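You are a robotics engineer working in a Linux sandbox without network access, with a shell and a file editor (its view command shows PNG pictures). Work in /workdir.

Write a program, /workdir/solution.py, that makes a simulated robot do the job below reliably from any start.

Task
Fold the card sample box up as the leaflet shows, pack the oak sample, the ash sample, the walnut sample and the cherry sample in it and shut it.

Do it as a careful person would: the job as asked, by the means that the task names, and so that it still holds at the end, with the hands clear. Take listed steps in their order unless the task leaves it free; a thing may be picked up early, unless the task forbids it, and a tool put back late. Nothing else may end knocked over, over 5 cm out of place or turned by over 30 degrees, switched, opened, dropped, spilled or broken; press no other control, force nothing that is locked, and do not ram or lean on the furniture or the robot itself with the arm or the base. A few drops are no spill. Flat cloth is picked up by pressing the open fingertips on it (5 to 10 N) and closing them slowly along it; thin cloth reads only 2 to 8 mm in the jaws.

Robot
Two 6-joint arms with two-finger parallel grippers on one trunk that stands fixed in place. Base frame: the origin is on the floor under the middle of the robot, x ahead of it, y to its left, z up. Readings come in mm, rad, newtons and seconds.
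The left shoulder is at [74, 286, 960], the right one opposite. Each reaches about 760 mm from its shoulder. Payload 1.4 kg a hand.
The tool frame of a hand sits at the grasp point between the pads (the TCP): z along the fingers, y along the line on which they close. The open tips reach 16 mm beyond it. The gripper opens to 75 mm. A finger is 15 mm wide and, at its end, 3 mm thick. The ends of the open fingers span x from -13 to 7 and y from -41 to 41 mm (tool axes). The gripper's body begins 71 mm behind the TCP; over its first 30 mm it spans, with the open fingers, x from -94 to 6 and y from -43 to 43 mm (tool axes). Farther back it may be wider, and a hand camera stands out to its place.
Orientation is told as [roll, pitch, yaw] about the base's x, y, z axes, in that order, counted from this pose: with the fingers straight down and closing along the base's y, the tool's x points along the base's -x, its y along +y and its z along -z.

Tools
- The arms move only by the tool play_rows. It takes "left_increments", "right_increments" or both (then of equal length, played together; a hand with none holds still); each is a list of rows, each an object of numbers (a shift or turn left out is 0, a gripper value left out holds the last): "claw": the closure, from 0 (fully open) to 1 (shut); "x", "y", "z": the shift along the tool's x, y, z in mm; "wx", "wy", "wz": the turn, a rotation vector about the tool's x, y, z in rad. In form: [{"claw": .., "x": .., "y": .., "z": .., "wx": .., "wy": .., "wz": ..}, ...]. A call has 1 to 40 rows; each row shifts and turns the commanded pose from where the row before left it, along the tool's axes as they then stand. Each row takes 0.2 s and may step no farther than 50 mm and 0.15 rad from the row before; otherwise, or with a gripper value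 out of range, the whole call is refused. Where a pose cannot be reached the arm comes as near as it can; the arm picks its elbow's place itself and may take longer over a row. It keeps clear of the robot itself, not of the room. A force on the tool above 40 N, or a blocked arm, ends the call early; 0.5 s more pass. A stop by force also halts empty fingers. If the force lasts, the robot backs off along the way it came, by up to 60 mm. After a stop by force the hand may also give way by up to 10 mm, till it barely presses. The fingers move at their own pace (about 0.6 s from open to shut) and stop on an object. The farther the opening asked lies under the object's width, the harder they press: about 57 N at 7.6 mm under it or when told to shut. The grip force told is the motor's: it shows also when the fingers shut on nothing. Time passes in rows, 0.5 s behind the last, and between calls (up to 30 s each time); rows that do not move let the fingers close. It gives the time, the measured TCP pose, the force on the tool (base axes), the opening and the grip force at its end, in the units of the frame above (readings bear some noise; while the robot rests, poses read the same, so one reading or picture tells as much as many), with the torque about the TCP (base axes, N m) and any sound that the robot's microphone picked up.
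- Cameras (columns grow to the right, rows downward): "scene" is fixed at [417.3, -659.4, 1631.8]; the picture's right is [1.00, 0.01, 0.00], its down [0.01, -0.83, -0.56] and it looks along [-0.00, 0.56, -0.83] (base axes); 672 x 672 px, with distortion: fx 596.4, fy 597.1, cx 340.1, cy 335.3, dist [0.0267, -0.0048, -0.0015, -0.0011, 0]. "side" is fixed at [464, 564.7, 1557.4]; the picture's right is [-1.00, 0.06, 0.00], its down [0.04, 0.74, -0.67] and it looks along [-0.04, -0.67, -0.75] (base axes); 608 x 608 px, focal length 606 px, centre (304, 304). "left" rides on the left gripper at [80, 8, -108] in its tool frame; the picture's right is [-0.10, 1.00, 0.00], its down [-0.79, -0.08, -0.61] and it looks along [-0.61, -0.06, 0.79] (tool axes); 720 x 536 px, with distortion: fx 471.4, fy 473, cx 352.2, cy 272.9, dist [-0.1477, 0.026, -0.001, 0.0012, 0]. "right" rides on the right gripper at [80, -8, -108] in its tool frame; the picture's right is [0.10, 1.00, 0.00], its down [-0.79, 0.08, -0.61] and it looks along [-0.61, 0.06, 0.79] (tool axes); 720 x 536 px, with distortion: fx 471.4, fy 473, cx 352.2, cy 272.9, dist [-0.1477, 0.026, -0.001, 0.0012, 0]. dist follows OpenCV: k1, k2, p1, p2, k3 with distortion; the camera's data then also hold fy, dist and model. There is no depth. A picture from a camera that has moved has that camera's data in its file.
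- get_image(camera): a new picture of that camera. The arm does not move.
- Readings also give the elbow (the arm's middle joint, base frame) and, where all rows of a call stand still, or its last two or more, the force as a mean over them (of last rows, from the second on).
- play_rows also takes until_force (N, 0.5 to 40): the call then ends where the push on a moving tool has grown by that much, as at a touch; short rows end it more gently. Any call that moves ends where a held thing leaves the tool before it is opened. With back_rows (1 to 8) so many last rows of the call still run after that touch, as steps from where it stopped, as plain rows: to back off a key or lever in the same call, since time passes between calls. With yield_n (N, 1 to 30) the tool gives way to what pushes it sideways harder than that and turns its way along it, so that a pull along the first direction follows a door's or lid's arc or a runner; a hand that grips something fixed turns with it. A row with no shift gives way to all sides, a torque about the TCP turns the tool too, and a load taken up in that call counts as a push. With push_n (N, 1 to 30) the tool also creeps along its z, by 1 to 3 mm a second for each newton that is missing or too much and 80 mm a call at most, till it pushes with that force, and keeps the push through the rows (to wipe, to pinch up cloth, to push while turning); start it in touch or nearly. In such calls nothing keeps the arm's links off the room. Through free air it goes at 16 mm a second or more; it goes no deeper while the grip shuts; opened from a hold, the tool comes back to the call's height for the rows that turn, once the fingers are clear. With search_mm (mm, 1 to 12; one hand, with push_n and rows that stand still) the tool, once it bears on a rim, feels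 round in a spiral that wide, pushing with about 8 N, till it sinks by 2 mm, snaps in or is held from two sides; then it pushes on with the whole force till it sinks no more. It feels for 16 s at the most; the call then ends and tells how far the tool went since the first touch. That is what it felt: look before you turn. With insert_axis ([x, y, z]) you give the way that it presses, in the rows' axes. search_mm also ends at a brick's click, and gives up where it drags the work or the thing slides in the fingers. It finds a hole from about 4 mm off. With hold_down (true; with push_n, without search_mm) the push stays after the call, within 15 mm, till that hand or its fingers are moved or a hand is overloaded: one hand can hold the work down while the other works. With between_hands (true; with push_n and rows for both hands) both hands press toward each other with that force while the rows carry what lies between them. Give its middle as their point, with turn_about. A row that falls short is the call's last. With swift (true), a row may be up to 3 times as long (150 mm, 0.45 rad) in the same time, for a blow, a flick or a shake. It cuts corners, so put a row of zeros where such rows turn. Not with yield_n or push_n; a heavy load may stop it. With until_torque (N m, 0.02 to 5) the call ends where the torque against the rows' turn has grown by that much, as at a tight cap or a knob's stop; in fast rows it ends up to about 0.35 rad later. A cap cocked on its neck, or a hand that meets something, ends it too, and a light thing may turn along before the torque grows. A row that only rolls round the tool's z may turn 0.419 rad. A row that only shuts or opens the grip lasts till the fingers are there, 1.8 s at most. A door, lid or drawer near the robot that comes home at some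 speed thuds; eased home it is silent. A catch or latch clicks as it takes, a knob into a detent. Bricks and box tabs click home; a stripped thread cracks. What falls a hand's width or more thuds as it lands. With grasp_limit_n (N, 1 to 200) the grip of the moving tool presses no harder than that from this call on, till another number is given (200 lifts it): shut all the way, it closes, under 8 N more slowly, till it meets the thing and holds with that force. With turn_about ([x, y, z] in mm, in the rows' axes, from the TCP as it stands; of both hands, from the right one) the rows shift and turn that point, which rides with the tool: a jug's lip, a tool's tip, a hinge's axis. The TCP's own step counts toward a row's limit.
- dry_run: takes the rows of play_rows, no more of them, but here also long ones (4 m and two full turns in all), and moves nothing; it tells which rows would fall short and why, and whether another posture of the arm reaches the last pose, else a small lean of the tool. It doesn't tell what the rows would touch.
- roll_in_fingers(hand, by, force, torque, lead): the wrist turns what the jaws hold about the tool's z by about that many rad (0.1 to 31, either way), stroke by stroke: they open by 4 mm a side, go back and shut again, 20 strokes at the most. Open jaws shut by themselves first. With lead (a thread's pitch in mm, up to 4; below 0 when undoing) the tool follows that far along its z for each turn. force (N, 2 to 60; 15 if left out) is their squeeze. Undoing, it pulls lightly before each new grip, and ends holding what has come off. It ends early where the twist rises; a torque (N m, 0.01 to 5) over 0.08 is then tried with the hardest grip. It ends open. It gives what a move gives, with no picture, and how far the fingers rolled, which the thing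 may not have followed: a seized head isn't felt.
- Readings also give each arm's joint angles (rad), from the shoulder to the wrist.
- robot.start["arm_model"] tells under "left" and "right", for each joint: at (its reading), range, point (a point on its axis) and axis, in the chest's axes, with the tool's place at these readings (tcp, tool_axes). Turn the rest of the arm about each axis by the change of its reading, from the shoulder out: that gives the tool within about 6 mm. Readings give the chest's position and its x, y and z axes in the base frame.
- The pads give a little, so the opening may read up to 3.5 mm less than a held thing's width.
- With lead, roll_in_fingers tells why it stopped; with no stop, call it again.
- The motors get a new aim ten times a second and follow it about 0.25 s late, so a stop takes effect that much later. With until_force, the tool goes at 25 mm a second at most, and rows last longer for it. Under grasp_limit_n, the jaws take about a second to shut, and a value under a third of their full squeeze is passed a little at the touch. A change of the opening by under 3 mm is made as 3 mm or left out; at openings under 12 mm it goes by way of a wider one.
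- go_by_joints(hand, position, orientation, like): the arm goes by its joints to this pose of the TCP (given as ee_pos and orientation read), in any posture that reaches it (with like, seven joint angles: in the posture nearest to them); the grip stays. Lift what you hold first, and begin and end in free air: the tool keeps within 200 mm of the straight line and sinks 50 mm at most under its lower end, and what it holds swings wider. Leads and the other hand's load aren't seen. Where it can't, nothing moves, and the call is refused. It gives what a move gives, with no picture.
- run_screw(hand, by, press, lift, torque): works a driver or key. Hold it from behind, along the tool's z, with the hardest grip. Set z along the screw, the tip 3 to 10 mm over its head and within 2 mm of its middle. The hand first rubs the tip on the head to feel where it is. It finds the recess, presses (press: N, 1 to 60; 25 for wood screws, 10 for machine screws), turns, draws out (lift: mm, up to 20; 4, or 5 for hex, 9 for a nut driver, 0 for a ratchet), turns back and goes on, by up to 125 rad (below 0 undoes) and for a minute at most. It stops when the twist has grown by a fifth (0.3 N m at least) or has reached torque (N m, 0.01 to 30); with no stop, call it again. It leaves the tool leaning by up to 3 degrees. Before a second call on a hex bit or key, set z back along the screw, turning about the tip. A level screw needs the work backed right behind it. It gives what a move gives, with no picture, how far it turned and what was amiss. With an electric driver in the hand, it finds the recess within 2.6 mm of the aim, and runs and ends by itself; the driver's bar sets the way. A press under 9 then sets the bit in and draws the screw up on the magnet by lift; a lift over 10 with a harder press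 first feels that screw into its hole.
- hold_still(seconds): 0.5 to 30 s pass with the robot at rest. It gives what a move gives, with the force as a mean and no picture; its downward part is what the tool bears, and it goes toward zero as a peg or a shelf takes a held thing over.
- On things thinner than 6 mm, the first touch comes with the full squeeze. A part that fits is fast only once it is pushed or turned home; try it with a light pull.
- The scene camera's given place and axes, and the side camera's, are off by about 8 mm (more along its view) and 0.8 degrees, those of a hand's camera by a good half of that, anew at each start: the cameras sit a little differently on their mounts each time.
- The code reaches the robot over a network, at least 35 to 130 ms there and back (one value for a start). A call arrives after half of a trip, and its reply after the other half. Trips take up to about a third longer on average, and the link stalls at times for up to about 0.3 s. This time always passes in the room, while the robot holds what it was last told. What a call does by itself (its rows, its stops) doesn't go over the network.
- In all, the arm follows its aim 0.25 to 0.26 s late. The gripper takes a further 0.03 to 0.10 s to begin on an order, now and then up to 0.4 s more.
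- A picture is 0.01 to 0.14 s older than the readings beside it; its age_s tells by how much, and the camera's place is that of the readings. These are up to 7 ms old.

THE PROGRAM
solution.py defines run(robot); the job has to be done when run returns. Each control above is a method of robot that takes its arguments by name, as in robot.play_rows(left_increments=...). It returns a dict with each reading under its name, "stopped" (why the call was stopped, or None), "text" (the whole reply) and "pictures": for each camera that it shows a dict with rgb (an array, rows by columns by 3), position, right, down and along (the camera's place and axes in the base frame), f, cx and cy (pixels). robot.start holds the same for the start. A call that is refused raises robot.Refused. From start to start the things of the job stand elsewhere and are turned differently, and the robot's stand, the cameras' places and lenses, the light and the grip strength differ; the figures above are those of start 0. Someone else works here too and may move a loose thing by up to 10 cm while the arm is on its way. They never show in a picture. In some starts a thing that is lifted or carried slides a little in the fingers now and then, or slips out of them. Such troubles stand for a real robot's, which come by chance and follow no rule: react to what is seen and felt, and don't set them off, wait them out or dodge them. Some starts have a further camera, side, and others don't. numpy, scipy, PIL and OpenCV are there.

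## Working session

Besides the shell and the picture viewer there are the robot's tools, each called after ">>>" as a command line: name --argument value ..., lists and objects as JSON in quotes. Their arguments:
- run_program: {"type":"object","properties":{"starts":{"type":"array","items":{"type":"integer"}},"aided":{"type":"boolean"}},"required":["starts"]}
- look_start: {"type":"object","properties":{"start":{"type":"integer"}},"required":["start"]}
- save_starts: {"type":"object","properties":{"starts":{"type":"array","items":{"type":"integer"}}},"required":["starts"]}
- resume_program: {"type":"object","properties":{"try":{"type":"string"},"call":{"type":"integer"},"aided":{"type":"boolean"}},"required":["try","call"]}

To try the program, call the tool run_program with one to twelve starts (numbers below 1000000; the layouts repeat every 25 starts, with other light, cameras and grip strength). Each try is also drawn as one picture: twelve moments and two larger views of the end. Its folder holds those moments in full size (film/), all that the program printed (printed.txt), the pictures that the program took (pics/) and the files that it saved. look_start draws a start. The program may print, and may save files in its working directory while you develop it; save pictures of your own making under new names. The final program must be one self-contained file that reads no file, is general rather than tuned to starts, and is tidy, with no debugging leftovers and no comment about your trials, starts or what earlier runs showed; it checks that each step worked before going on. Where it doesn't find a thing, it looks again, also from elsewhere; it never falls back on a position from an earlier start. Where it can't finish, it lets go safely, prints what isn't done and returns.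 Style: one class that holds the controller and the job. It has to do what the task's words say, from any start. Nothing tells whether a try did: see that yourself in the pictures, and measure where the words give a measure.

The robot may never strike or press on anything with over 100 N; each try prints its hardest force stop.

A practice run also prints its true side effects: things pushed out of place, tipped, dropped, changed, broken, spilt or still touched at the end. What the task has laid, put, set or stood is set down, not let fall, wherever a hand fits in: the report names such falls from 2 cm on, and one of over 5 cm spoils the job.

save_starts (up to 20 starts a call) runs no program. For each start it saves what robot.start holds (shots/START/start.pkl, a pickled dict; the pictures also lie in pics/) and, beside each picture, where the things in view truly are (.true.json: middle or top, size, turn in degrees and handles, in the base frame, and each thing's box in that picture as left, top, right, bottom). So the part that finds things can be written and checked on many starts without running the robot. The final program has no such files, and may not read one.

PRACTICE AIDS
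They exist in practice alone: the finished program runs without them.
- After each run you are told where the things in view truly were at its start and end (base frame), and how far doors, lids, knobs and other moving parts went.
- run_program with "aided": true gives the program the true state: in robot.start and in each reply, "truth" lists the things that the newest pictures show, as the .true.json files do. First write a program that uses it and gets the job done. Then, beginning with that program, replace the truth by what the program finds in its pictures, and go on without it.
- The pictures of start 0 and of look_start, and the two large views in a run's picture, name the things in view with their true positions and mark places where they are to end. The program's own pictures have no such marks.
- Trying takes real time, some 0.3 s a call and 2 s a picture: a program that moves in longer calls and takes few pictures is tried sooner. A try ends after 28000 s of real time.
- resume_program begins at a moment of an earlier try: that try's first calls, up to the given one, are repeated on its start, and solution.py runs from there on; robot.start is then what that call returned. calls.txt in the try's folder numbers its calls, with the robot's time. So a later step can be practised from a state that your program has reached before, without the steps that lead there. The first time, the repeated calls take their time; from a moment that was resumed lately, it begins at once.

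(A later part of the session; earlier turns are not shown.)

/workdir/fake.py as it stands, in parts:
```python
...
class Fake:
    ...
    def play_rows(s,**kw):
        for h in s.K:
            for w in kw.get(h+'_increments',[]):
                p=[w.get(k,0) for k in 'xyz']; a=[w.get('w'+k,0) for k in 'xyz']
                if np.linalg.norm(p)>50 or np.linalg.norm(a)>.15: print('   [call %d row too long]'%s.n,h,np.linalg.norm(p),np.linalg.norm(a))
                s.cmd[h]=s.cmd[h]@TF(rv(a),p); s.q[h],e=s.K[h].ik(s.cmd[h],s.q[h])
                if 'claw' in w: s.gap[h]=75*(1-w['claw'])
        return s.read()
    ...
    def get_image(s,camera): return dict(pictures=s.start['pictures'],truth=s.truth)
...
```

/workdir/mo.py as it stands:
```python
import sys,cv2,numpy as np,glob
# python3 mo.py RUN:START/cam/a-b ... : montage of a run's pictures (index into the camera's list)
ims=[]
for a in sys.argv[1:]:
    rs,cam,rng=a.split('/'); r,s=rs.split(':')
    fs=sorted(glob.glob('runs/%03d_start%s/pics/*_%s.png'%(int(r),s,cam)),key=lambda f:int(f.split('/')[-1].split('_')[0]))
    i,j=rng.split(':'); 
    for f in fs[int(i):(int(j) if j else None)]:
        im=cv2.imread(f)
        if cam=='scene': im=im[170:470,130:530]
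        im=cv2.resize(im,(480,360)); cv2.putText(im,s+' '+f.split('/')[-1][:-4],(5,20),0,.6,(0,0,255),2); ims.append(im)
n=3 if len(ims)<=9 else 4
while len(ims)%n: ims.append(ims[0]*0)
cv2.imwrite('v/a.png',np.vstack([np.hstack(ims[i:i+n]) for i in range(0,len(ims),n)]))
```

View /workdir/v/a.png

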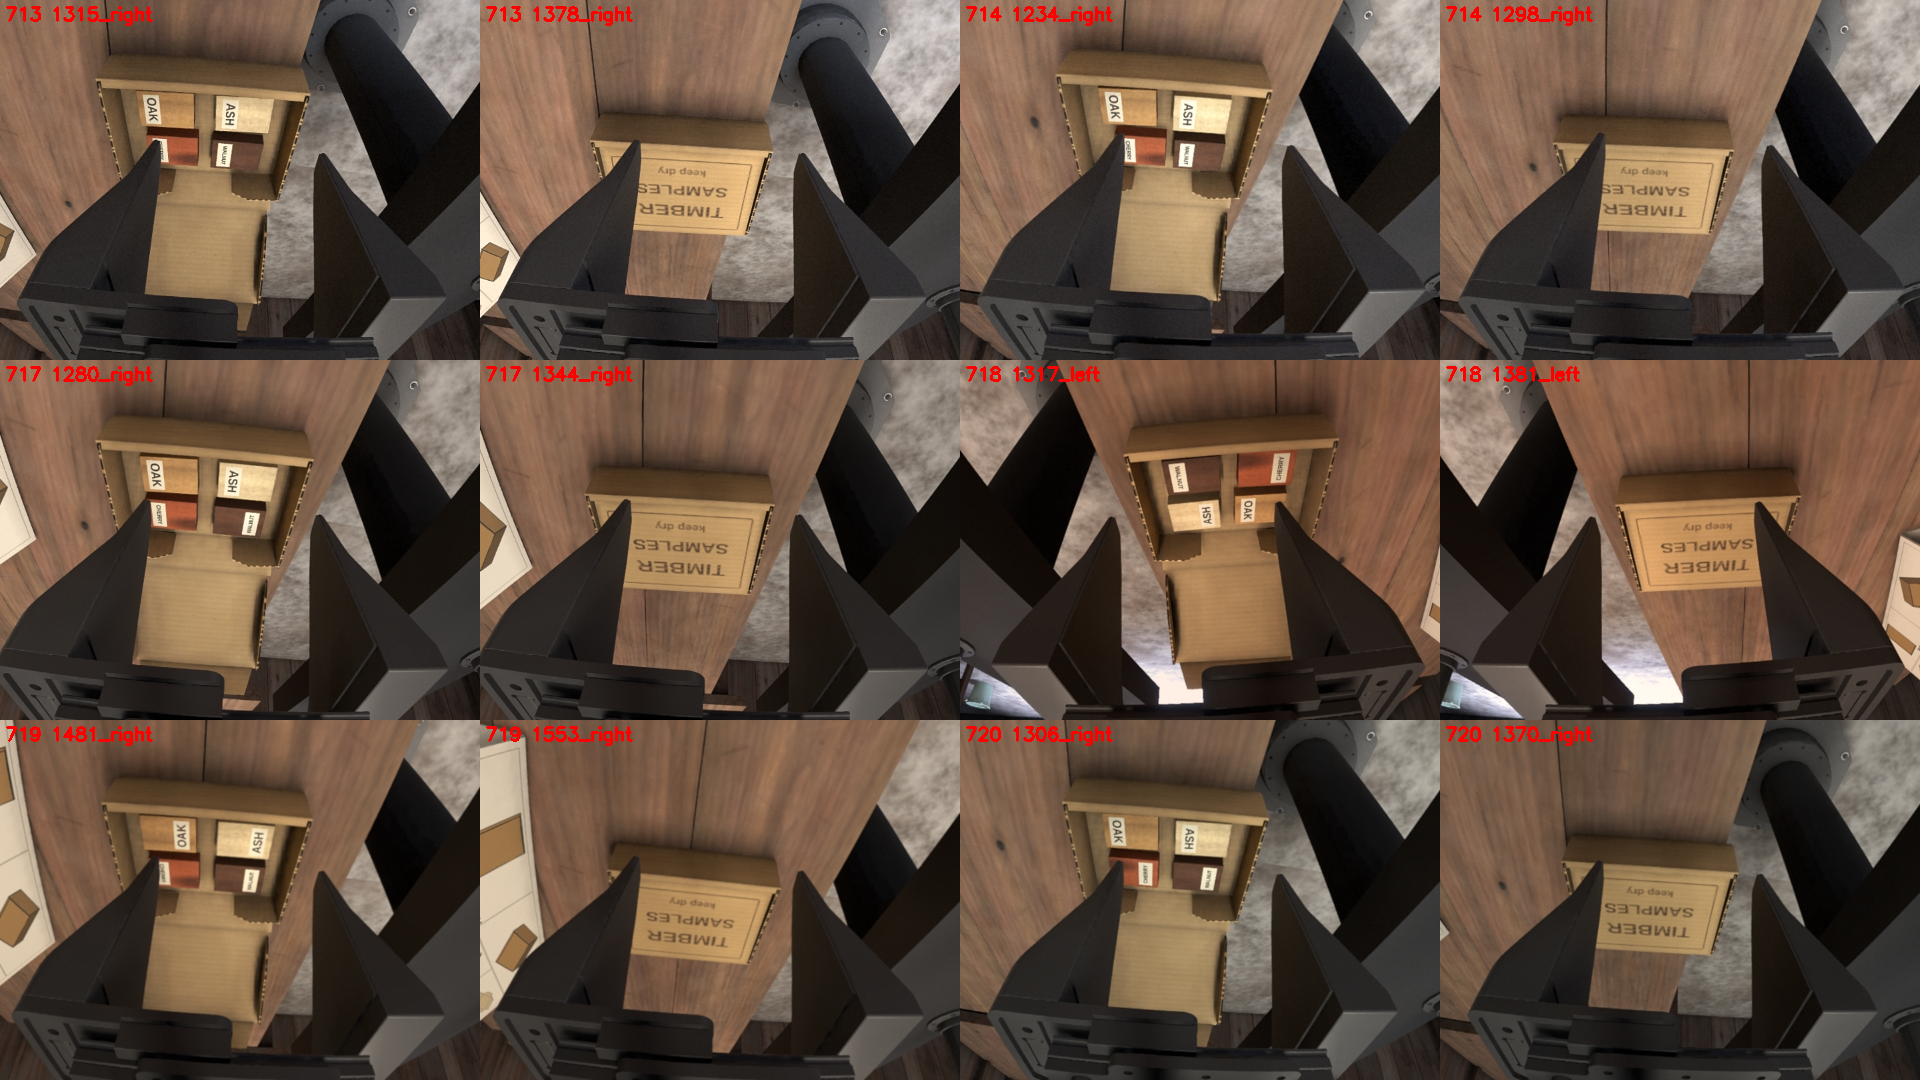

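```bash
cd /workdir && cat src/2_arm.py; grep -n "    def " src/8_fold.py
```

```text
    # ------------------------------------------------------------------ the arms

    def read_arm(self, hand):
        start = self.robot.start
        model = start['arm_model'][hand]
        chest = frame_of(start['chest axes'], start['chest position'])
        return SimpleNamespace(
            zero=np.array(model['at'])[JOINTS], limits=np.array(model['range'])[JOINTS].T,
            points=carry(chest, model['point'])[JOINTS], axes=unit(model['axis'])[JOINTS] @ chest[:3, :3].T,
            tool=chest @ frame_of(model['tool_axes'], model['tcp']), error=ERROR_MEAN.copy())

    def chain(self, hand, joints):
        """The tool's pose, and a point and the direction of each joint's axis."""
        arm, pose, points, axes = self.arms[hand], np.eye(4), [], []
        for point, axis, angle in zip(arm.points, arm.axes, joints - arm.zero):
            points.append(carry(pose, point))
            axes.append(pose[:3, :3] @ axis)
            pose = pose @ hinge_turn(point, axis, angle)
        return pose @ arm.tool, np.array(points), np.array(axes)

    def jacobian(self, hand, joints, at=ZERO):
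        pose, points, axes = self.chain(hand, joints)
        return pose, np.r_[np.cross(axes, carry(pose, at) - points).T, axes.T]

    def gravity(self, hand, joints):
        """The torque of the arm's own weight about each joint."""
        pose, points, axes = self.chain(hand, joints)
        centres = np.r_[(points[1:4] + points[2:5]) / 2, [points[4], carry(pose, [-40, 0, -100])]]
        weights = -9.81e-3 * np.outer([1.2, 0.9, 0.45, 0.4, 0.7], UP)
        moments = np.cross(centres - points[:, None], weights) @ axes[..., None]
        return np.triu(moments[..., 0], -1).sum(1)

    def read_pose(self, hand):
        turn = Rotation.from_euler('xyz', self.reading[hand + '_orientation']).as_matrix()
        return frame(turn @ FINGERS_DOWN, self.reading[hand + '_ee_pos'])

    def read_joints(self, hand):
        """The joint readings, sharpened by the finer reading of the tool's place."""
        joints = np.array(self.reading[hand + '_joint angles'])[JOINTS]
        pose, jacobian = self.jacobian(hand, joints)
        shift, miss = jacobian[:3], self.reading[hand + '_ee_pos'] - pose[:3, 3]
        return joints + shift.T @ np.linalg.solve(shift @ shift.T + 1e4 * np.eye(3), miss)

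    def read_gap(self, hand):
        return self.reading[hand + '_finger_gap']

    def corrected(self, hand, joints, torque, error):
        """Where the tool truly is at these joint readings, under these torques."""
        return stand_error(error) @ self.chain(hand, joints + error[:6] + error[6:12] * torque)[0]

    def true_pose(self, hand):
        arm, joints = self.arms[hand], self.read_joints(hand)
        lag = arm.sent_joints - joints
        load = STIFFNESS * (lag - np.clip(lag, -FRICTION, FRICTION))
        return self.corrected(hand, joints, self.gravity(hand, joints) - 0.7 * load, arm.error)

    def solve(self, hand, way, seed=NEUTRAL, slack=35):
        """Joint readings and torques for a way point.  At a joint's limit the tool leans instead."""
        arm = self.arms[hand]
        goal = invert(stand_error(arm.error)) @ way.pose
        low = arm.limits[0] + [0.1, 0.1, 0.45, 0.1, 0.15, 0.1] + arm.error[:6]
        high = arm.limits[1] - [0.1, 0.1, 0.1, 0.08, 0.15, 0.1] + arm.error[:6]
        joints, weights = np.clip(seed + arm.error[:6], low, high), np.array([1, 1, 1, 25, 25, 25])
        for stride in 0.25 * 0.94 ** np.arange(100):
            pose, jacobian = self.jacobian(hand, joints, way.at)
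            miss = np.r_[carry(goal, way.at) - carry(pose, way.at), turn_of(goal[:3, :3] @ pose[:3, :3].T)]
            step = lsq_linear(np.r_[jacobian * weights[:, None], 2 * np.eye(6)], np.r_[miss * weights, np.zeros(6)],
                              (low - joints, high - joints), method='bvls').x
            joints = joints + step / max(1, abs(step).max() / stride)
            if abs(step).max() < 1e-4:
                break
        if size(miss[:3]) > 2 or np.degrees(size(miss[3:])) > slack:
            raise RuntimeError(f'a pose is out of reach of the {hand} hand')
        torque = jacobian[:3].T @ way.force / 1000
        return joints - arm.error[:6] - arm.error[6:12] * (self.gravity(hand, joints) - 0.7 * torque), torque

    def reaches(self, hand, way, slack=3):
        """Whether the hand can take this pose, with its camera and wrist clear of trunk and table."""
        for point, radius in ((CAMERA, 20), (WRIST, 62)):
            x, _, z = carry(way.pose, point)
            if size(np.maximum(np.subtract((x, z), TRUNK_PLATE), 0)) < radius + 42 or z < TABLE + radius + 4:
                return False
        try:
            self.solve(hand, way, slack=slack)
        except RuntimeError:
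            return False
        return True

    def resync(self, hand):
        """Forget all plans and forces, and go on from where the hand is."""
        arm = self.arms[hand]
        arm.sent_joints = arm.wanted = self.read_joints(hand)
        self.anchor(hand)
        arm.way, arm.extra, arm.rubbing = Way(self.true_pose(hand)), np.zeros(3), np.zeros(6)

    def anchor(self, hand):
        """Command the hand to where it is, so that the relative rows start from a known pose; tell the old aim."""
        arm, pose, joints = self.arms[hand], self.read_pose(hand), self.read_joints(hand)
        with suppress(self.robot.Refused):
            self.reading = self.robot.go_by_joints(
                hand=hand, position=list(pose[:3, 3]), orientation=list(self.reading[hand + '_orientation']),
                like=list(self.reading[hand + '_joint angles']))
        old_aim, arm.sent_pose, arm.sent_joints = arm.sent_joints, pose, joints
        return old_aim, None

    def aim(self, ways):
        """Joint commands that lead the soft joints by their friction and by the wanted force."""
        aims = {}
        for hand, way in ways.items():
            arm = self.arms[hand]
            joints, torque = self.solve(hand, way._replace(force=way.force + arm.extra), arm.wanted)
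            arm.rubbing = np.clip(arm.rubbing + (joints - arm.wanted) / 0.003, -1, 1)
            arm.wanted, arm.way = joints, way
            lead = torque / STIFFNESS
            lead /= max(1, abs(lead).max() / 0.29)
            command = joints + lead + FRICTION * arm.rubbing
            aims[hand] = np.clip(command, arm.limits[0] + 0.01, arm.limits[1] - 0.01), way.gap
        return aims

    def rows_to(self, aims, pace):
        """The rows that take each hand's command to its aim, by no more than `pace` each."""
        steps = [difference(self.arms[hand].sent_pose, self.chain(hand, joints)[0])
                 for hand, (joints, _) in aims.items()]
        count = max(int(max(size(step[:3]) / pace, size(step[3:]) / 0.135)) + 1 for step in steps)
        rows = {hand: [] for hand in aims}
        for hand, (goal, gap) in aims.items():
            arm = self.arms[hand]
            for joints in np.linspace(arm.sent_joints, goal, count + 1)[1:]:
                pose = self.chain(hand, joints)[0]
                row = dict(zip(('x', 'y', 'z', 'wx', 'wy', 'wz'), difference(arm.sent_pose, pose).round(6).tolist()))
                if gap is not None:
                    row['claw'] = float(np.clip(1 - gap / 75, 0, 1))
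                rows[hand].append(row)
                arm.sent_pose, arm.sent_joints = pose, joints
        return rows

    def send(self, plan, pace=45, **options):
        """Play a list of aims.  Card that slides out of the jaws is no reason to stop; all else is."""
        parts = [self.rows_to(aims, pace) for aims in plan]
        origins = [index for index, part in enumerate(parts) for _ in next(iter(part.values()))]
        for first in range(0, len(origins), 40):
            rows = {hand + '_increments': [row for part in parts for row in part[hand]][first:first + 40]
                    for hand in plan[0]}
            self.reading = self.robot.play_rows(**rows, **options)
            self.clicks += str(self.reading.get('heard')).count('click')
            stopped = self.reading['stopped'] or next((key for key in self.reading if 'out of reach' in key), '')
            if 'left the tool' in stopped:
                lost = {hand: self.anchor(hand) for hand in HANDS}
                for hand in HANDS:
                    if hand == self.holder or hand not in plan[0]:
                        self.send([{hand: lost[hand]}])
                row = int(re.search(r'row (\d+)', stopped).group(1))
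                self.send(plan[origins[first + row - 1]:], pace, **options)
                return
            if stopped:
                raise RuntimeError(stopped)

    def path(self, ways, step, turn, force_step):
        """Straight, even steps of all the hands through their lists of way points."""
        ways = {hand: way if isinstance(way, list) else [way] for hand, way in ways.items()}
        starts = {hand: self.arms[hand].way for hand in ways}
        for index in range(max(map(len, ways.values()))):
            goals = {hand: way[min(index, len(way) - 1)] for hand, way in ways.items()}
            count = 1
            for hand, goal in goals.items():
                change = difference(starts[hand].pose, goal.pose)
                count = max(count, size(change[:3]) / step, size(change[3:]) / turn,
                            size(goal.force - starts[hand].force) / force_step)
            for part in np.linspace(0, 1, int(np.ceil(count - 1e-6)) + 1)[1:]:
                yield {hand: blend(starts[hand], goal, part) for hand, goal in goals.items()}
            starts = goals

    def move(self, ways, step=25, turn=0.1, **options):
        """Go through the way points without looking at the readings on the way."""
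        for hand in ways:
            arm = self.arms[hand]
            arm.way, arm.extra = arm.way._replace(force=arm.way.force + arm.extra), np.zeros(3)
        self.send([self.aim(ways) for ways in self.path(ways, step, turn, 4)], **options)

    def travel(self, hand, way):
        """Go to a hover pose by the joints, so that the wrist takes the short way, and over the box, not through it."""
        arm, corners = self.arms[hand], self.corners()

        def lifted(way, level=TABLE):
            below = corners[size(corners[:, :2] - tip_of(way)[:2]) < 120, 2].max(initial=TABLE + SAMPLE[2])
            return at_least(way, max(level, below + 35))

        first, last = lifted(arm.way), lifted(way)
        start, goal = self.solve(hand, first, arm.wanted)[0], self.solve(hand, last)[0]
        count = int((abs(goal - start) / [1, 1, 1, 2, 2, 2]).max() / 0.06) + 2
        levels = np.linspace(tip_of(first)[2], tip_of(last)[2], count)
        route = [lifted(Way(self.corrected(hand, joints, self.gravity(hand, joints), arm.error), way.gap), level)
                 for joints, level in zip(np.linspace(start, goal, count), levels)]
        self.move({hand: [first] + route[1:-1] + [last, way]}, step=45, turn=0.2)

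    def working_point(self, hand):
        """Where the point that the hand works with truly is."""
        return carry(self.true_pose(hand), self.arms[hand].way.at)

    def correct(self, hand, limit):
        """Add to the hand's force what it takes to bring its working point home; tell the miss."""
        arm = self.arms[hand]
        miss = carry(arm.way.pose, arm.way.at) - self.working_point(hand)
        lever = self.jacobian(hand, self.read_joints(hand), arm.way.at)[1][:3] / 1000
        held = np.eye(3) - sum(np.outer(direction, direction) for direction in arm.way.free)
        lacking = np.linalg.solve(lever / STIFFNESS @ lever.T, held @ miss / 1000)
        arm.rubbing = np.clip(arm.rubbing + lever.T @ lacking / STIFFNESS / 0.007, -1, 1)
        force = held @ (arm.extra + 0.6 * lacking)
        arm.extra = force / max(1, size(force) / limit)
        return size(held @ miss)

    def servo(self, ways, step=6, settle=3, limit=10, blind=None):
        """Go through the way points in short calls, correcting all hands but `blind` after each."""
        def advance(goals):
            self.send([self.aim(goals)], 10)
            return max(self.correct(hand, limit) for hand in goals if hand != blind)

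        for goals in self.path(ways, step, 0.06, 6):
            miss = advance(goals)
        for _ in range(settle):
            if miss > 1.5:
                miss = advance(goals)

    def back_off(self):
        """After a stop: put a carried sample back, ease the jaws, draw the fingers out and lift both hands."""
        for hand in HANDS:
            self.resync(hand)
        for hand in sorted(HANDS, key=lambda hand: hand == self.holder):
            way_back = self.way_back.pop(hand, None)
            if way_back and self.read_gap(hand) > 30:
                self.travel(hand, raised(way_back, 30))
                self.servo({hand: way_back})
            way, gap = self.arms[hand].way, self.read_gap(hand)
            if tip_of(way)[2] < TABLE + 170:
                eased = way._replace(gap=min(75, gap + 14) if gap > 2 else 0)
                drawn = eased._replace(pose=way.pose @ frame(origin=-50 * UP))
                self.move({hand: [eased] * 3 + [drawn, raised(drawn, 50)]}, grasp_limit_n=200)
        self.holder = None
4:    def toward_home(self, part):
8:    def fingertip(self, hand, point, force=ZERO, free=()):
14:    def pin_point(self, hand, panel_points):
24:    def slide(self, attempt):
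29:        def pin(hand, part, height=0, push=0, pull=0):
45:    def bring_home(self, tolerance=(12, 30, 6), flap=None):
47:        def there():
52:    def lies_well(self, flap):
60:    def hold(self, hand, stance, force):
62:        def pin(height, push=0):
74:    def let_go(self, hand):
80:    def push(self, hand, ways, **options):
85:    def pinch(self, hand, name, top=44):
90:        def jaws(angle, gap=None, push=0, order=None, height=0, share=1):
109:    def fold(self, hand, name, along, top, tilt=0, last_force=8):
117:        def radial(angle):
120:        def overlap(angle):
123:        def pad(point, angle, force=ZERO, free=()):
128:        def on_edge(angle, clearance=0):
131:        def on_face(angle, clearance):
134:        def pushing(angle):
156:    def touch(self, name, angles, point, lean, force=0, clearance=0):
167:    def come_down(self, hand, way):
173:    def fold_side(self, sign, top):
177:    def hold_for_ears(self, end):
185:    def fold_ear(self, sign, end, top):
189:        def finger(angle, force=0, clearance=0):
203:    def right_side(self, sign, top):
207:        def finger(angle, force=0, clearance=0):
218:    def rolled(self):
221:    def roll_angles(self, total, totals, walls):
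227:    def raise_front(self):
229:        def finger(total, force=0):
247:    def push_front(self):
251:        def finger(angle, force=0):
262:    def lock_front(self):
266:        def hooking(total, force=0):
275:        def palm(tilt, v, z, gap, push=0):
279:        def work(gap, push):
302:    def fold_wing(self, sign, top):
306:    def fold_flap(self, top):
310:    def lid_turn(self):
314:    def break_back(self, attempt):
320:        def jaws(angle, gap=None, force=0, out=grip):
338:    def lay_lid(self, _):
342:        def finger(angle, force=0):
353:    def raise_back(self, attempt):
358:        def finger(angle, force=0):
375:    def finger_back(self, point, lean, depth, force=ZERO, facing=1):
381:    def on_lid(self, total, force=0, forward=0):
398:    def shut(self, _):
408:        def stop(v, z):
411:        def on_flap(angle, force=0, clearance=0):
416:        def lid_lag():
```

```bash
cd /workdir && sed -n 60,84p src/8_fold.py; sed -n 156,172p src/8_fold.py; sed -n 218,301p src/8_fold.py; awk '$1>=660 && $1<=935' runs/098_start719/calls.txt | awk '{printf "%s:%.1f%s ", $1, $2-p, ($4=="play_rows"?"":substr($4,1,2)); p=$2}'; python3 mo.py 098:719/right/46:50 098:719/left/-17:-13; ls runs/098_start719/pics | grep left.png | sort -n | tail -28| tr '\n' ' '
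```

```text
    def hold(self, hand, stance, force):
        """Pin the box to the table with the shut fingers at (u, v, lean along u, lean along v, camera side)."""
        def pin(height, push=0):
            return self.stance(*stance[:2], CARD + height, *stance[2:],
                               gap=0, force=-push * UP, free=[UP] if push else [])

        self.travel(hand, pin(80))
        self.move({hand: pin(8)})
        self.move({hand: [pin(0, 3), pin(0, force)]}, pace=GENTLY)
        way = pin(0, force)
        way.pose[:3, 3] += carry(self.true_pose(hand), TIP) - tip_of(way)
        self.holder, self.held = hand, way
        self.arms[hand].way = way

    def let_go(self, hand):
        """Take the working hand away, and then the one that holds the box."""
        self.retire(hand)
        self.move({self.holder: [raised(self.held), raised(self.held, 80)]})
        self.holder = None

    def push(self, hand, ways, **options):
        """Work along the way points while the holding hand leans against the push."""
        counter = [self.held._replace(force=self.held.force - 0.8 * way.force * (1, 1, 0)) for way in ways]
        self.servo({hand: ways, self.holder: counter}, blind=self.holder, **options)

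    def touch(self, name, angles, point, lean, force=0, clearance=0):
        """The shut fingers against the outer face of a panel, their tip at this point of it."""
        panel = panel_frames(angles)[name]
        way = self.stance(*carry(panel, (*point, 0)), *lean, gap=0, force=force * panel[:3, 2])
        panel = self.box_frame() @ panel
        edges = carry(invert(panel) @ way.pose, FINGER_EDGES)
        outline = np.float32(PANELS[name].outline)
        facing = [cv2.pointPolygonTest(outline, (float(u), float(v)), True) > -1 for u, v, _ in edges]
        way.pose[:3, 3] -= (edges[facing, 2].max() + clearance) * panel[:3, 2]
        return at_least(way, TABLE + 4)._replace(force=way.force)

    def come_down(self, hand, way):
        """Lower the fingers beside a standing wall."""
        self.travel(hand, raised(way, 65))
        self.move({hand: raised(way, 8)}, pace=SLOWLY)
        self.servo({hand: way}, step=13, settle=0)

    def rolled(self):
        return sum(self.angles[name] for name in ROLL)

    def roll_angles(self, total, totals, walls):
        """How a total bend is shared by the front wall, its top and the inner wall."""
        wall = np.interp(total, totals, walls)
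        top = max(self.angles['wall top'], np.interp(total, [22, 56, 160, 210, 240], [0, 7, 9, 16, 22]))
        return dict(zip(ROLL, (wall, top, total - wall - top)))

    def raise_front(self):
        """Get under the inner wall's edge and carry it up and over; the front wall rises behind it."""
        def finger(total, force=0):
            angles = self.roll_angles(total, [22, 65, 108, 155, 180], [0, 22, 58, 87, 91])
            lean = np.interp(total, [60, 110, 180, 210], [0.84, 0.58, 0.5, 0.3])
            return self.touch('inner wall', angles, (0, -165), (0, lean, 180), force)

        hand = self.front
        _, v, z = carry(panel_frames(self.angles)['inner wall'], (0, -177.4, 0))
        outside, under = (self.stance(0, v + shift, max(4, z - 14), 0, 0.84, 180, gap=0) for shift in (-10, 3))
        self.hold(self.rear, (-10, 50, 0.11, -0.6, 172), 14)
        self.travel(hand, raised(outside, 70))
        self.move({hand: raised(outside, 12)}, grasp_limit_n=200)
        self.servo({hand: outside})
        totals = [total for total in range(45, 211, 15) if total > self.rolled()]
        self.push(hand, [under] + [finger(total, np.interp(total, [100, 190], [1.5, 4])) for total in totals],
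                  step=12, settle=1, limit=4)
        self.move({hand: [finger(total) for total in (210, 180, 150)] + [raised(finger(150), 50)]})
        self.let_go(hand)

    def push_front(self):
        """Push the front wall up by its own face, where the inner wall has bent instead of lifting it."""
        hand, start = self.front, self.angles['front wall'] - 4

        def finger(angle, force=0):
            return self.touch('front wall', {'front wall': angle}, (0, -116), (0, 0.84, 180), force)

        self.hold(self.rear, (-10, 50, 0.11, -0.6, 172), 14)
        self.come_down(hand, self.shifted(finger(start), -35, 0))
        self.push(hand, [finger(start)] + [finger(angle, 2) for angle in np.linspace(start + 8, 91, 8)],
                  step=10, limit=5)
        self.move({hand: [finger(angle) for angle in (75, 60, 45)]
                   + [self.shifted(finger(45), -25, height) for height in (0, 80)]})
        self.let_go(hand)

    def lock_front(self):
        """Roll the inner wall in with the jaws astride, lay the palm on the fold, and work them until the tabs drop."""
        hand, u, start, wall = self.front, -68, min(self.rolled(), 160), min(self.angles['front wall'], 80)

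        def hooking(total, force=0):
            panels = panel_frames(self.roll_angles(total, [start - 14, start, 180, 210], [wall - 13, wall, 86, 89]))
            lean, inner = np.interp(total, [180, 210, 240], [30, 17, 3]), panels['inner wall']
            span = carry(inner, (u, -163, 0)) - carry(panels['front wall'], (u, -100, -1))
            normal = panels['front wall'][:3, 2]
            gap = np.clip(span @ normal / ((V * cos(lean) + UP * sin(lean)) @ normal), 12, 69)
            return self.way(carry(inner, (u, -162, 0)), V * sin(lean) - UP * cos(lean), -U,
                            gap + np.interp(total, [150, 180], [6, 0]), force * inner[:3, 2], V)

        def palm(tilt, v, z, gap, push=0):
            way = self.way((u, v, z), -UP * cos(tilt) - U * sin(tilt), gap=gap)
            return Way(way.pose, gap, -push * UP, PALM, [UP]) if push else way

        def work(gap, push):
            self.move({hand: [palm(29, -73.2 + (gap - 9) / 3.5, 24 if push else 30, gap, push)] * 4})

        if self.angles['front wall'] < 68:
            self.clicks = 0
        self.hold(self.rear, (-10, 50, 0.11, -0.6, 172), 14)
        self.travel(hand, raised(hooking(start - 14), 40))
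        self.move({hand: hooking(start - 14)}, grasp_limit_n=200)
        totals = np.linspace(start - 4, 230, 11)
        self.push(hand, [hooking(total, np.interp(total, [130, 180], [1, 4])) for total in totals],
                  step=12, settle=0, limit=6)
        self.push(hand, [palm(12, -67, 30, 26), palm(22, -67, 28, 26), palm(29, -67, 26, 26)], limit=6)
        work(16, 0)
        for cycle in range(10):
            work(5, 24 if self.read_gap(hand) < 15.5 and cycle % 4 else 0)
            if self.clicks > 1:
                break
            work(13 + 2 * (cycle % 2), 24)
        work(3, 24)
        work(17, 28)
        self.move({hand: [palm(29, -73, 24, 40, 24)] * 3 + [palm(29, -73, 26, 40), palm(20, -73, 80, 40)]})
        self.let_go(hand)

660:1109.7ge 661:0.1ge 662:0.1ge 663:6.5 664:1.2 665:6.6 666:5.0 667:1.2 668:0.8 669:0.7 670:0.8 671:1.0 672:0.8 673:1.0 674:0.9 675:1.0 676:0.8 677:1.0 678:0.8 679:0.9 680:1.0 681:1.0 682:0.8 683:0.7 684:1.0 685:0.8 686:0.8 687:0.7 688:1.0 689:1.0 690:1.0 691:1.0 692:0.7 693:0.8 694:0.8 695:0.8 696:0.7 697:1.8 698:3.9 699:1.3 700:2.4 701:4.2 702:1.2 703:0.1ge 704:0.1ge 705:0.1ge 706:0.1ge 707:11.0 708:1.2 709:6.6 710:3.6 711:1.0 712:0.9 713:0.8 714:0.8 715:0.8 716:1.0 717:1.0 718:0.9 719:0.8 720:0.9 721:1.3 722:0.7 723:1.3 724:0.8 725:1.3 726:0.8 727:1.9 728:0.8go 729:0.8go 730:1.2 731:1.0 732:1.3 733:0.8go 734:0.8go 735:1.3 736:1.8 737:0.8go 738:0.7go 739:1.2 740:1.8 741:0.8go 742:0.8go 743:1.6 744:0.8go 745:0.7go 746:1.2 747:0.8 748:0.8 749:1.7 750:1.4go 751:0.8go 752:1.2 753:1.8 754:0.8go 755:0.8go 756:1.2 757:1.4 758:0.8 759:0.8 760:0.8 761:0.8 762:0.8 763:0.8 764:0.8 765:0.8 766:0.7 767:0.8 768:0.8 769:0.8 770:0.9 771:0.8 772:1.6 773:2.0 774:2.4 775:1.3 776:1.4 777:1.4 778:1.4 779:1.4 780:1.4 781:2.3 782:2.4 783:1.4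 784:1.4 785:1.4 786:1.4 787:1.4 788:1.3 789:2.4 790:2.4 791:1.4 792:1.4 793:1.4 794:1.4 795:3.0 796:4.2 797:1.0 798:2.2 799:4.2 800:1.2 801:0.0ge 802:0.1ge 803:0.1ge 804:0.1ge 805:11.6 806:1.3 807:6.5 808:4.0 809:1.0 810:1.2 811:0.8 812:1.0 813:0.9 814:0.8 815:1.3 816:0.8 817:1.0 818:1.3 819:1.2 820:0.8 821:1.3 822:0.8 823:1.2 824:0.9 825:0.8 826:0.8 827:1.0 828:0.8 829:1.4 830:1.2 831:0.8 832:0.8 833:0.8 834:0.8 835:0.8 836:0.7 837:1.6 838:1.4 839:2.4 840:2.4 841:2.4 842:2.4 843:2.3 844:3.0 845:2.4 846:2.3 847:2.4 848:2.4 849:2.4 850:2.4 851:2.4 852:2.4 853:2.4 854:2.4 855:2.4 856:1.4 857:0.8 858:0.8go 859:0.8go 860:2.0 861:2.0 862:4.0 863:1.2 864:4.2 865:1.0 866:0.0ge 867:0.1ge 868:0.1ge 869:0.1ge 870:10.8 871:1.2 872:6.5 873:3.8 874:1.0 875:1.0 876:0.7 877:1.3 878:0.8 879:1.0 880:0.8 881:0.7 882:1.3 883:0.8 884:0.8 885:0.8 886:1.2 887:0.8 888:1.3 889:0.8 890:0.8 891:0.7 892:0.8 893:0.8 894:0.8 895:0.8 896:0.8 897:1.3 898:1.5 899:1.2 900:0.8 901:0.8 902:0.8 903:0.8 904:0.7 905:0.8 906:1.6 907:2.0 908:2.4 909:1.4 910:1.3 911:1.4 912:1.4 913:1.4 914:1.4 915:1.4 916:2.9 917:4.2 918:1.0 919:2.2 920:4.0 921:1.2 922:0.1ge 923:0.1ge 924:0.1ge 925:0.0ge 926:11.1 927:1.0 928:0.8 929:0.8 930:2.6 931:2.5 932:1.8 933:1.9 934:1.9 935:1.4 651_left.png 676_left.png 705_left.png 750_left.png 850_left.png 916_left.png 973_left.png 994_left.png 1015_left.png 1035_left.png 1070_left.png 1110_left.png 1126_left.png 1168_left.png 1212_left.png 1248_left.png 1276_left.png 1311_left.png 1350_left.png 1381_left.png 1413_left.png 1421_left.png 1423_left.png 1443_left.png 1451_left.png 1453_left.png 1476_left.png 1552_left.png 
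```

```bash
cd /workdir && python3 - <<'E'
import cv2,numpy as np,os
d='runs/098_start719/pics/'
rows=[]
for n in (750,850,916,973):
    r=[]
    for k,c in enumerate(('left','right','scene')):
        im=cv2.imread(d+'%03d_%s.png'%(n+k,c))
        if c=='scene': im=im[250:400,210:410]
        elif c=='right': im=im[90:390,130:530]
        else: im=im[60:360,160:560]
        im=cv2.resize(im,(560,420),interpolation=cv2.INTER_CUBIC); cv2.putText(im,'%d %s'%(n+k,c),(5,20),0,.6,(0,0,255),2); r.append(im)
    rows.append(np.hstack(r))
cv2.imwrite('v/a.png',np.vstack(rows))
E
```

```text
(no output)
```

View /workdir/v/a.png

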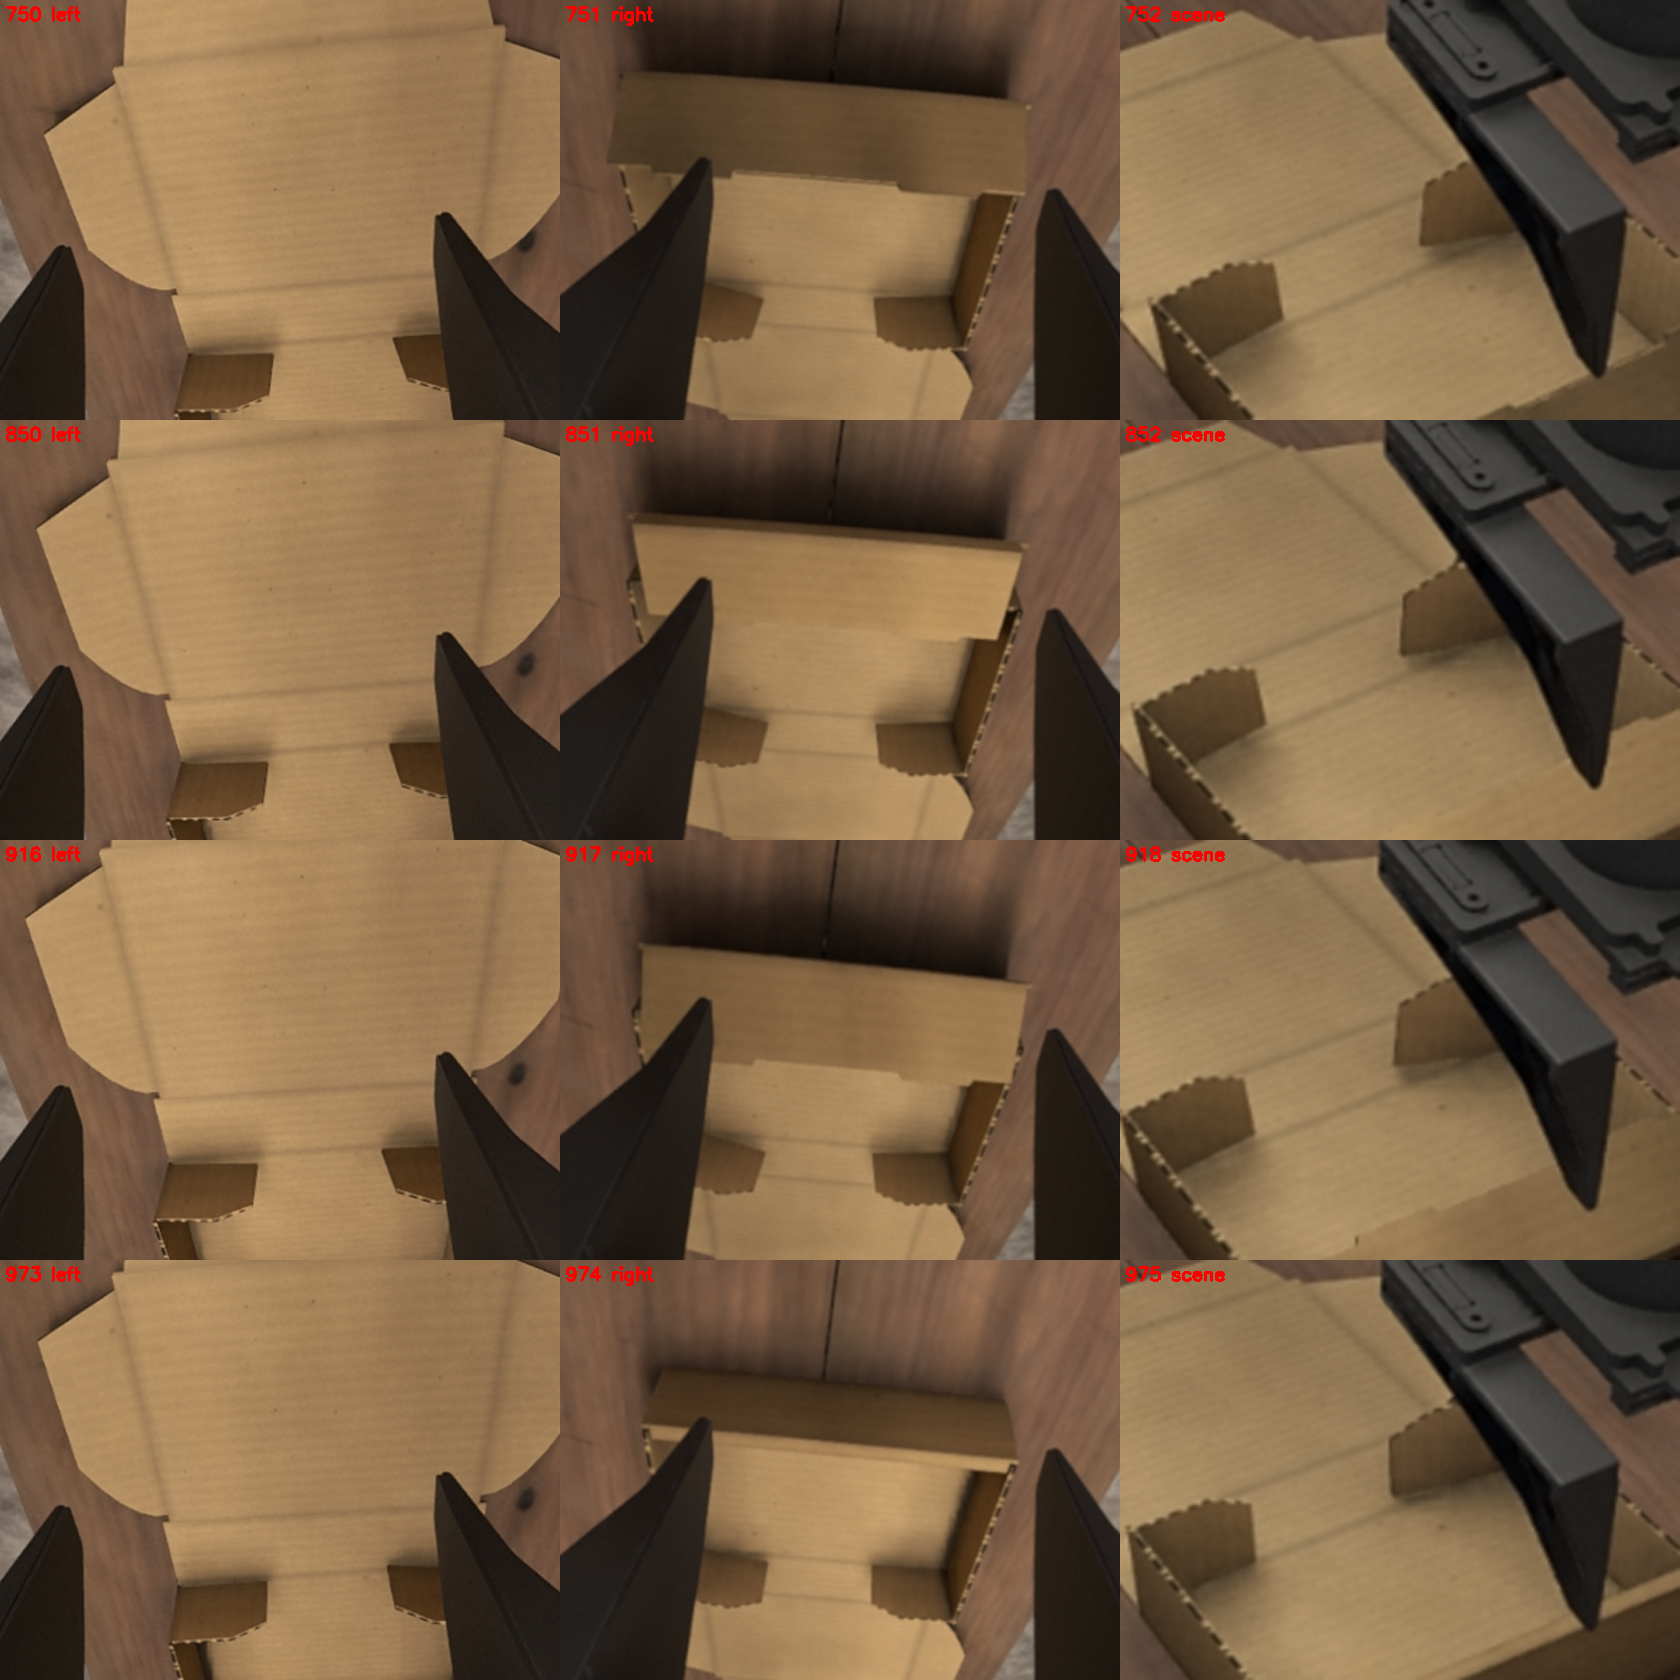

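```bash
cd /workdir && cat > solution.py <<'E'
import numpy as np
def show(tag,r):
    print(tag,'stopped',r.get('stopped'))
    for h in ('right','left'):
        print('  ',h,r[h+'_ee_pos'],r[h+'_orientation'],'F',r[h+'_ft_force'],'gap',r[h+'_finger_gap'],r[h+'_grasp_force'],r[h+'_joint angles'])
def truth(r):
    for t in r.get('truth') or []:
        if 'box' in str(t.get('name')): print('     ',{k:v for k,v in t.items() if k in ('name','middle','now','turned','turn')})
def run(robot):
    show('start',robot.start)
    for c in ('scene','side','right','left'):
        try: r=robot.get_image(camera=c)
        except robot.Refused: continue
        if c=='scene': truth(r)
    r=robot.play_rows(right_increments=[{'claw':1-15/75}]*4)
    show('open 15',r)
    for c in ('scene','side','right','left'):
        try: r=robot.get_image(camera=c)
        except robot.Refused: continue
        if c=='scene': truth(r)
E
cat tr.sh; grep -c "lock_front>" runs/0[6-9]*/log.txt | awk -F: '{c[$2]++} END{for(k in c) print k, c[k]}'; grep -c "lock_front>" runs/0[6-9]*/log.txt | grep -vE ":[01]$"
```

```text
#!/bin/sh
# tr.sh RUN START FROM TO [f|r|b]
awk -v a=$3 -v b=$4 '$1>=a && $1<=b' runs/$1_start$2/trace.txt | python3 -c "
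import sys,re
w='${5:-b}'; last={}
for l in sys.stdin:
    p=[x.strip() for x in l.split('|')]; A=dict(re.findall(r'(\w+)=(-?\d+)',p[3])); box=p[3].split()[1]
    ch=' '.join('%s=%s'%(k,v) for k,v in A.items() if abs(int(v)-int(last.get(k,0)))>1)
    for k,v in A.items():
        if abs(int(v)-int(last.get(k,0)))>1: last[k]=v
    print(p[0].split()[0],p[1] if w in 'fb' else '',p[2] if w in 'rb' else '',box,ch)
"
0 30
1 71
4 1
5 1
runs/060_start12/log.txt:4
runs/066_start31/log.txt:5
```

>>> resume_program --try "098_start719" --call 856 --aided true

```text
start 719: the program ran to its end; ended at 1406 s after 9 calls; force stops 1, the hardest at 78 N; side effects: sample box front is still touched; sample box inner is still touched; picture: runs/099_start719/film.png
truly, at the start (base frame, mm): card sample box middle [355.0, -59.0, 741.0], turned -26.0 degrees; oak sample middle [487.0, -287.0, 748.0], turned -78.0 degrees; card sample box inside top [355.0, -57.0, 743.0], turned -26.0 degrees; ash sample middle [403.0, -425.0, 748.0], turned 176.0 degrees; walnut sample middle [336.0, 339.0, 748.0], turned -70.0 degrees; cherry sample middle [584.0, 232.0, 748.0], turned 18.0 degrees; card sample box left back ear middle [296.0, 82.0, 741.0], turned to 0.0 degrees (shut 90.0, open 0.0); card sample box left lid wing middle [349.0, 166.0, 741.0], turned to 0.0 degrees (shut 90.0, open 0.0); card sample box back wall middle [400.0, 31.0, 741.0], turned to -0.0 degrees (shut 90.0, open 0.0); card sample box left side middle [251.0, -7.0, 741.0], turned to 0.0 degrees (shut 90.0, open 0.0); card sample box lid middle [442.0, 117.0, 741.0], turned to 0.0 degrees (shut 90.0, open 0.0); card sample box wall top middle [298.0, -174.0, 741.0], turned to -0.0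 degrees (shut 90.0, open 0.0); card sample box front wall middle [310.0, -149.0, 741.0], turned to -0.0 degrees (shut 90.0, open 0.0); card sample box inner wall middle [286.0, -198.0, 741.0], turned to 0.0 degrees (shut 90.0, open 0.0); card sample box left front ear middle [206.0, -99.0, 741.0], turned to -0.0 degrees (shut 90.0, open 0.0); card sample box right front ear middle [412.0, -202.0, 741.0], turned to -0.0 degrees (shut 90.0, open 0.0)
truly, at the end (base frame, mm): card sample box middle [381.0, -104.0, 742.0], turned 2.0 degrees; oak sample middle [494.0, -374.0, 748.0], turned -100.0 degrees; card sample box inside top [381.0, -103.0, 743.0], turned 2.0 degrees; ash sample middle [403.0, -425.0, 748.0], turned 176.0 degrees; walnut sample middle [336.0, 339.0, 748.0], turned -70.0 degrees; cherry sample middle [584.0, 232.0, 748.0], turned 18.0 degrees; card sample box left front ear middle [320.0, -180.0, 767.0], turned to 89.1 degrees (shut 90.0, open 0.0); card sample box back wall middle [378.0, -3.0, 741.0], turned to -0.0 degrees (shut 90.0, open 0.0); card sample box left back ear middle [313.0, -32.0, 767.0], turned to 88.1 degrees (shut 90.0, open 0.0); card sample box wall top middle [384.0, -184.0, 793.0], turned to 16.2 degrees (shut 90.0, open 0.0); card sample box inner wall middle [383.0, -164.0, 783.0], turned to 111.6 degrees (shut 90.0, open 0.0); card sample box front wall middle [384.0, -183.0, 766.0], turned to 85.1 degrees (shut 90.0, open 0.0); card sample box right back ear middle [445.0, -25.0, 767.0], turned to 80.2 degrees (shut 90.0, open 0.0); card sample box left side middle [289.0, -107.0, 766.0], turned to 86.7 degrees (shut 90.0, open 0.0); card sample box right side middle [474.0, -102.0, 766.0], turned to 86.7 degrees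 (shut 90.0, open 0.0); card sample box right front ear middle [447.0, -176.0, 767.0], turned to 89.1 degrees (shut 90.0, open 0.0)
truly, parts that move: card sample box left back ear turns from 90 (shut) to 0 (open) degrees: 0 at the start, -37.1 to 160 on the way, 88.1 at the end; card sample box left lid wing turns from 90 (shut) to 0 (open) degrees: 0 at the start, 0 to 41.6 on the way, 15.7 at the end; card sample box back wall turns from 90 (shut) to 0 (open) degrees: -0 at the start, -0 to 0.7 on the way, -0 at the end; card sample box left side turns from 90 (shut) to 0 (open) degrees: 0 at the start, 0 to 149.4 on the way, 86.7 at the end; card sample box lid turns from 90 (shut) to 0 (open) degrees: 0 at the start, 0 to 0 on the way, 0 at the end; card sample box wall top turns from 90 (shut) to 0 (open) degrees: -0 at the start, -18.8 to 78.1 on the way, 16.2 at the end; card sample box front wall turns from 90 (shut) to 0 (open) degrees: -0 at the start, -0.1 to 90.9 on the way, 85.1 at the end; card sample box inner wall turns from 90 (shut) to 0 (open) degrees: 0 at the start, 0 to 133.7 on the way, 111.6 at the end
start stopped None
   right [325.8, -178.8, 794.6] [0.071, 0.576, 0.136] F [12.0, 2.4, 30.4] gap 12.2 53.0 [0.311, 0.979, 0.0, 1.396, 1.325, 1.405, 0.148]
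   left [370.5, -37.3, 753.7] [-0.485, -0.119, 0.013] F [-1.2, -0.5, 12.9] gap 0.0 0.1 [0.658, 0.801, 0.0, 1.752, 0.188, 1.265, 0.703]
      {'name': 'card sample box'}
      {'name': 'card sample box inside'}
      {'name': 'card sample box left front ear', 'now': 90.1}
      {'name': 'card sample box back wall', 'now': 0.0}
      {'name': 'card sample box left back ear', 'now': 88.1}
      {'name': 'card sample box wall top', 'now': 0.1}
      {'name': 'card sample box inner wall', 'now': 133.7}
      {'name': 'card sample box front wall', 'now': 90.6}
      {'name': 'card sample box right back ear', 'now': 80.2}
      {'name': 'card sample box left side', 'now': 86.2}
      {'name': 'card sample box right side', 'now': 92.0}
      {'name': 'card sample box right front ear', 'now': 96.2}
open 15 stopped stopped in row 2 (right hand): the force on the tool passed its limit at 78 N (the readings are from after the stop); the commanded pose is now the measured one
   right [317.0, -177.4, 799.5] [0.085, 0.613, 0.143] F [2.4, 0.4, 1.8] gap 22.5 1.3 [0.316, 0.976, 0.0, 1.408, 1.351, 1.388, 0.145]
   left [372.6, -45.1, 759.2] [-0.529, -0.121, 0.014] F [-0.3, -0.2, -0.5] gap 0.0 0.0 [0.658, 0.799, 0.0, 1.751, 0.161, 1.234, 0.714]
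      {'name': 'card sample box'}
      {'name': 'card sample box inside'}
      {'name': 'card sample box left front ear', 'now': 89.1}
      {'name': 'card sample box back wall', 'now': -0.0}
      {'name': 'card sample box left back ear', 'now': 88.1}
      {'name': 'card sample box wall top', 'now': 16.2}
      {'name': 'card sample box inner wall', 'now': 111.6}
      {'name': 'card sample box front wall', 'now': 85.1}
      {'name': 'card sample box right back ear', 'now': 80.2}
      {'name': 'card sample box left side', 'now': 86.7}
      {'name': 'card sample box right side', 'now': 86.7}
      {'name': 'card sample box right front ear', 'now': 89.1}
```

```bash
cd /workdir && cp final_095.py solution.py; ls runs | tail -2; ls runs/099*/pics
```

```text
098_start720
099_start719
917_scene.json
917_scene.png
918_side.json
918_side.png
919_right.json
919_right.png
920_left.json
920_left.png
922_scene.json
922_scene.png
923_side.json
923_side.png
924_right.json
924_right.png
925_left.json
925_left.png
```

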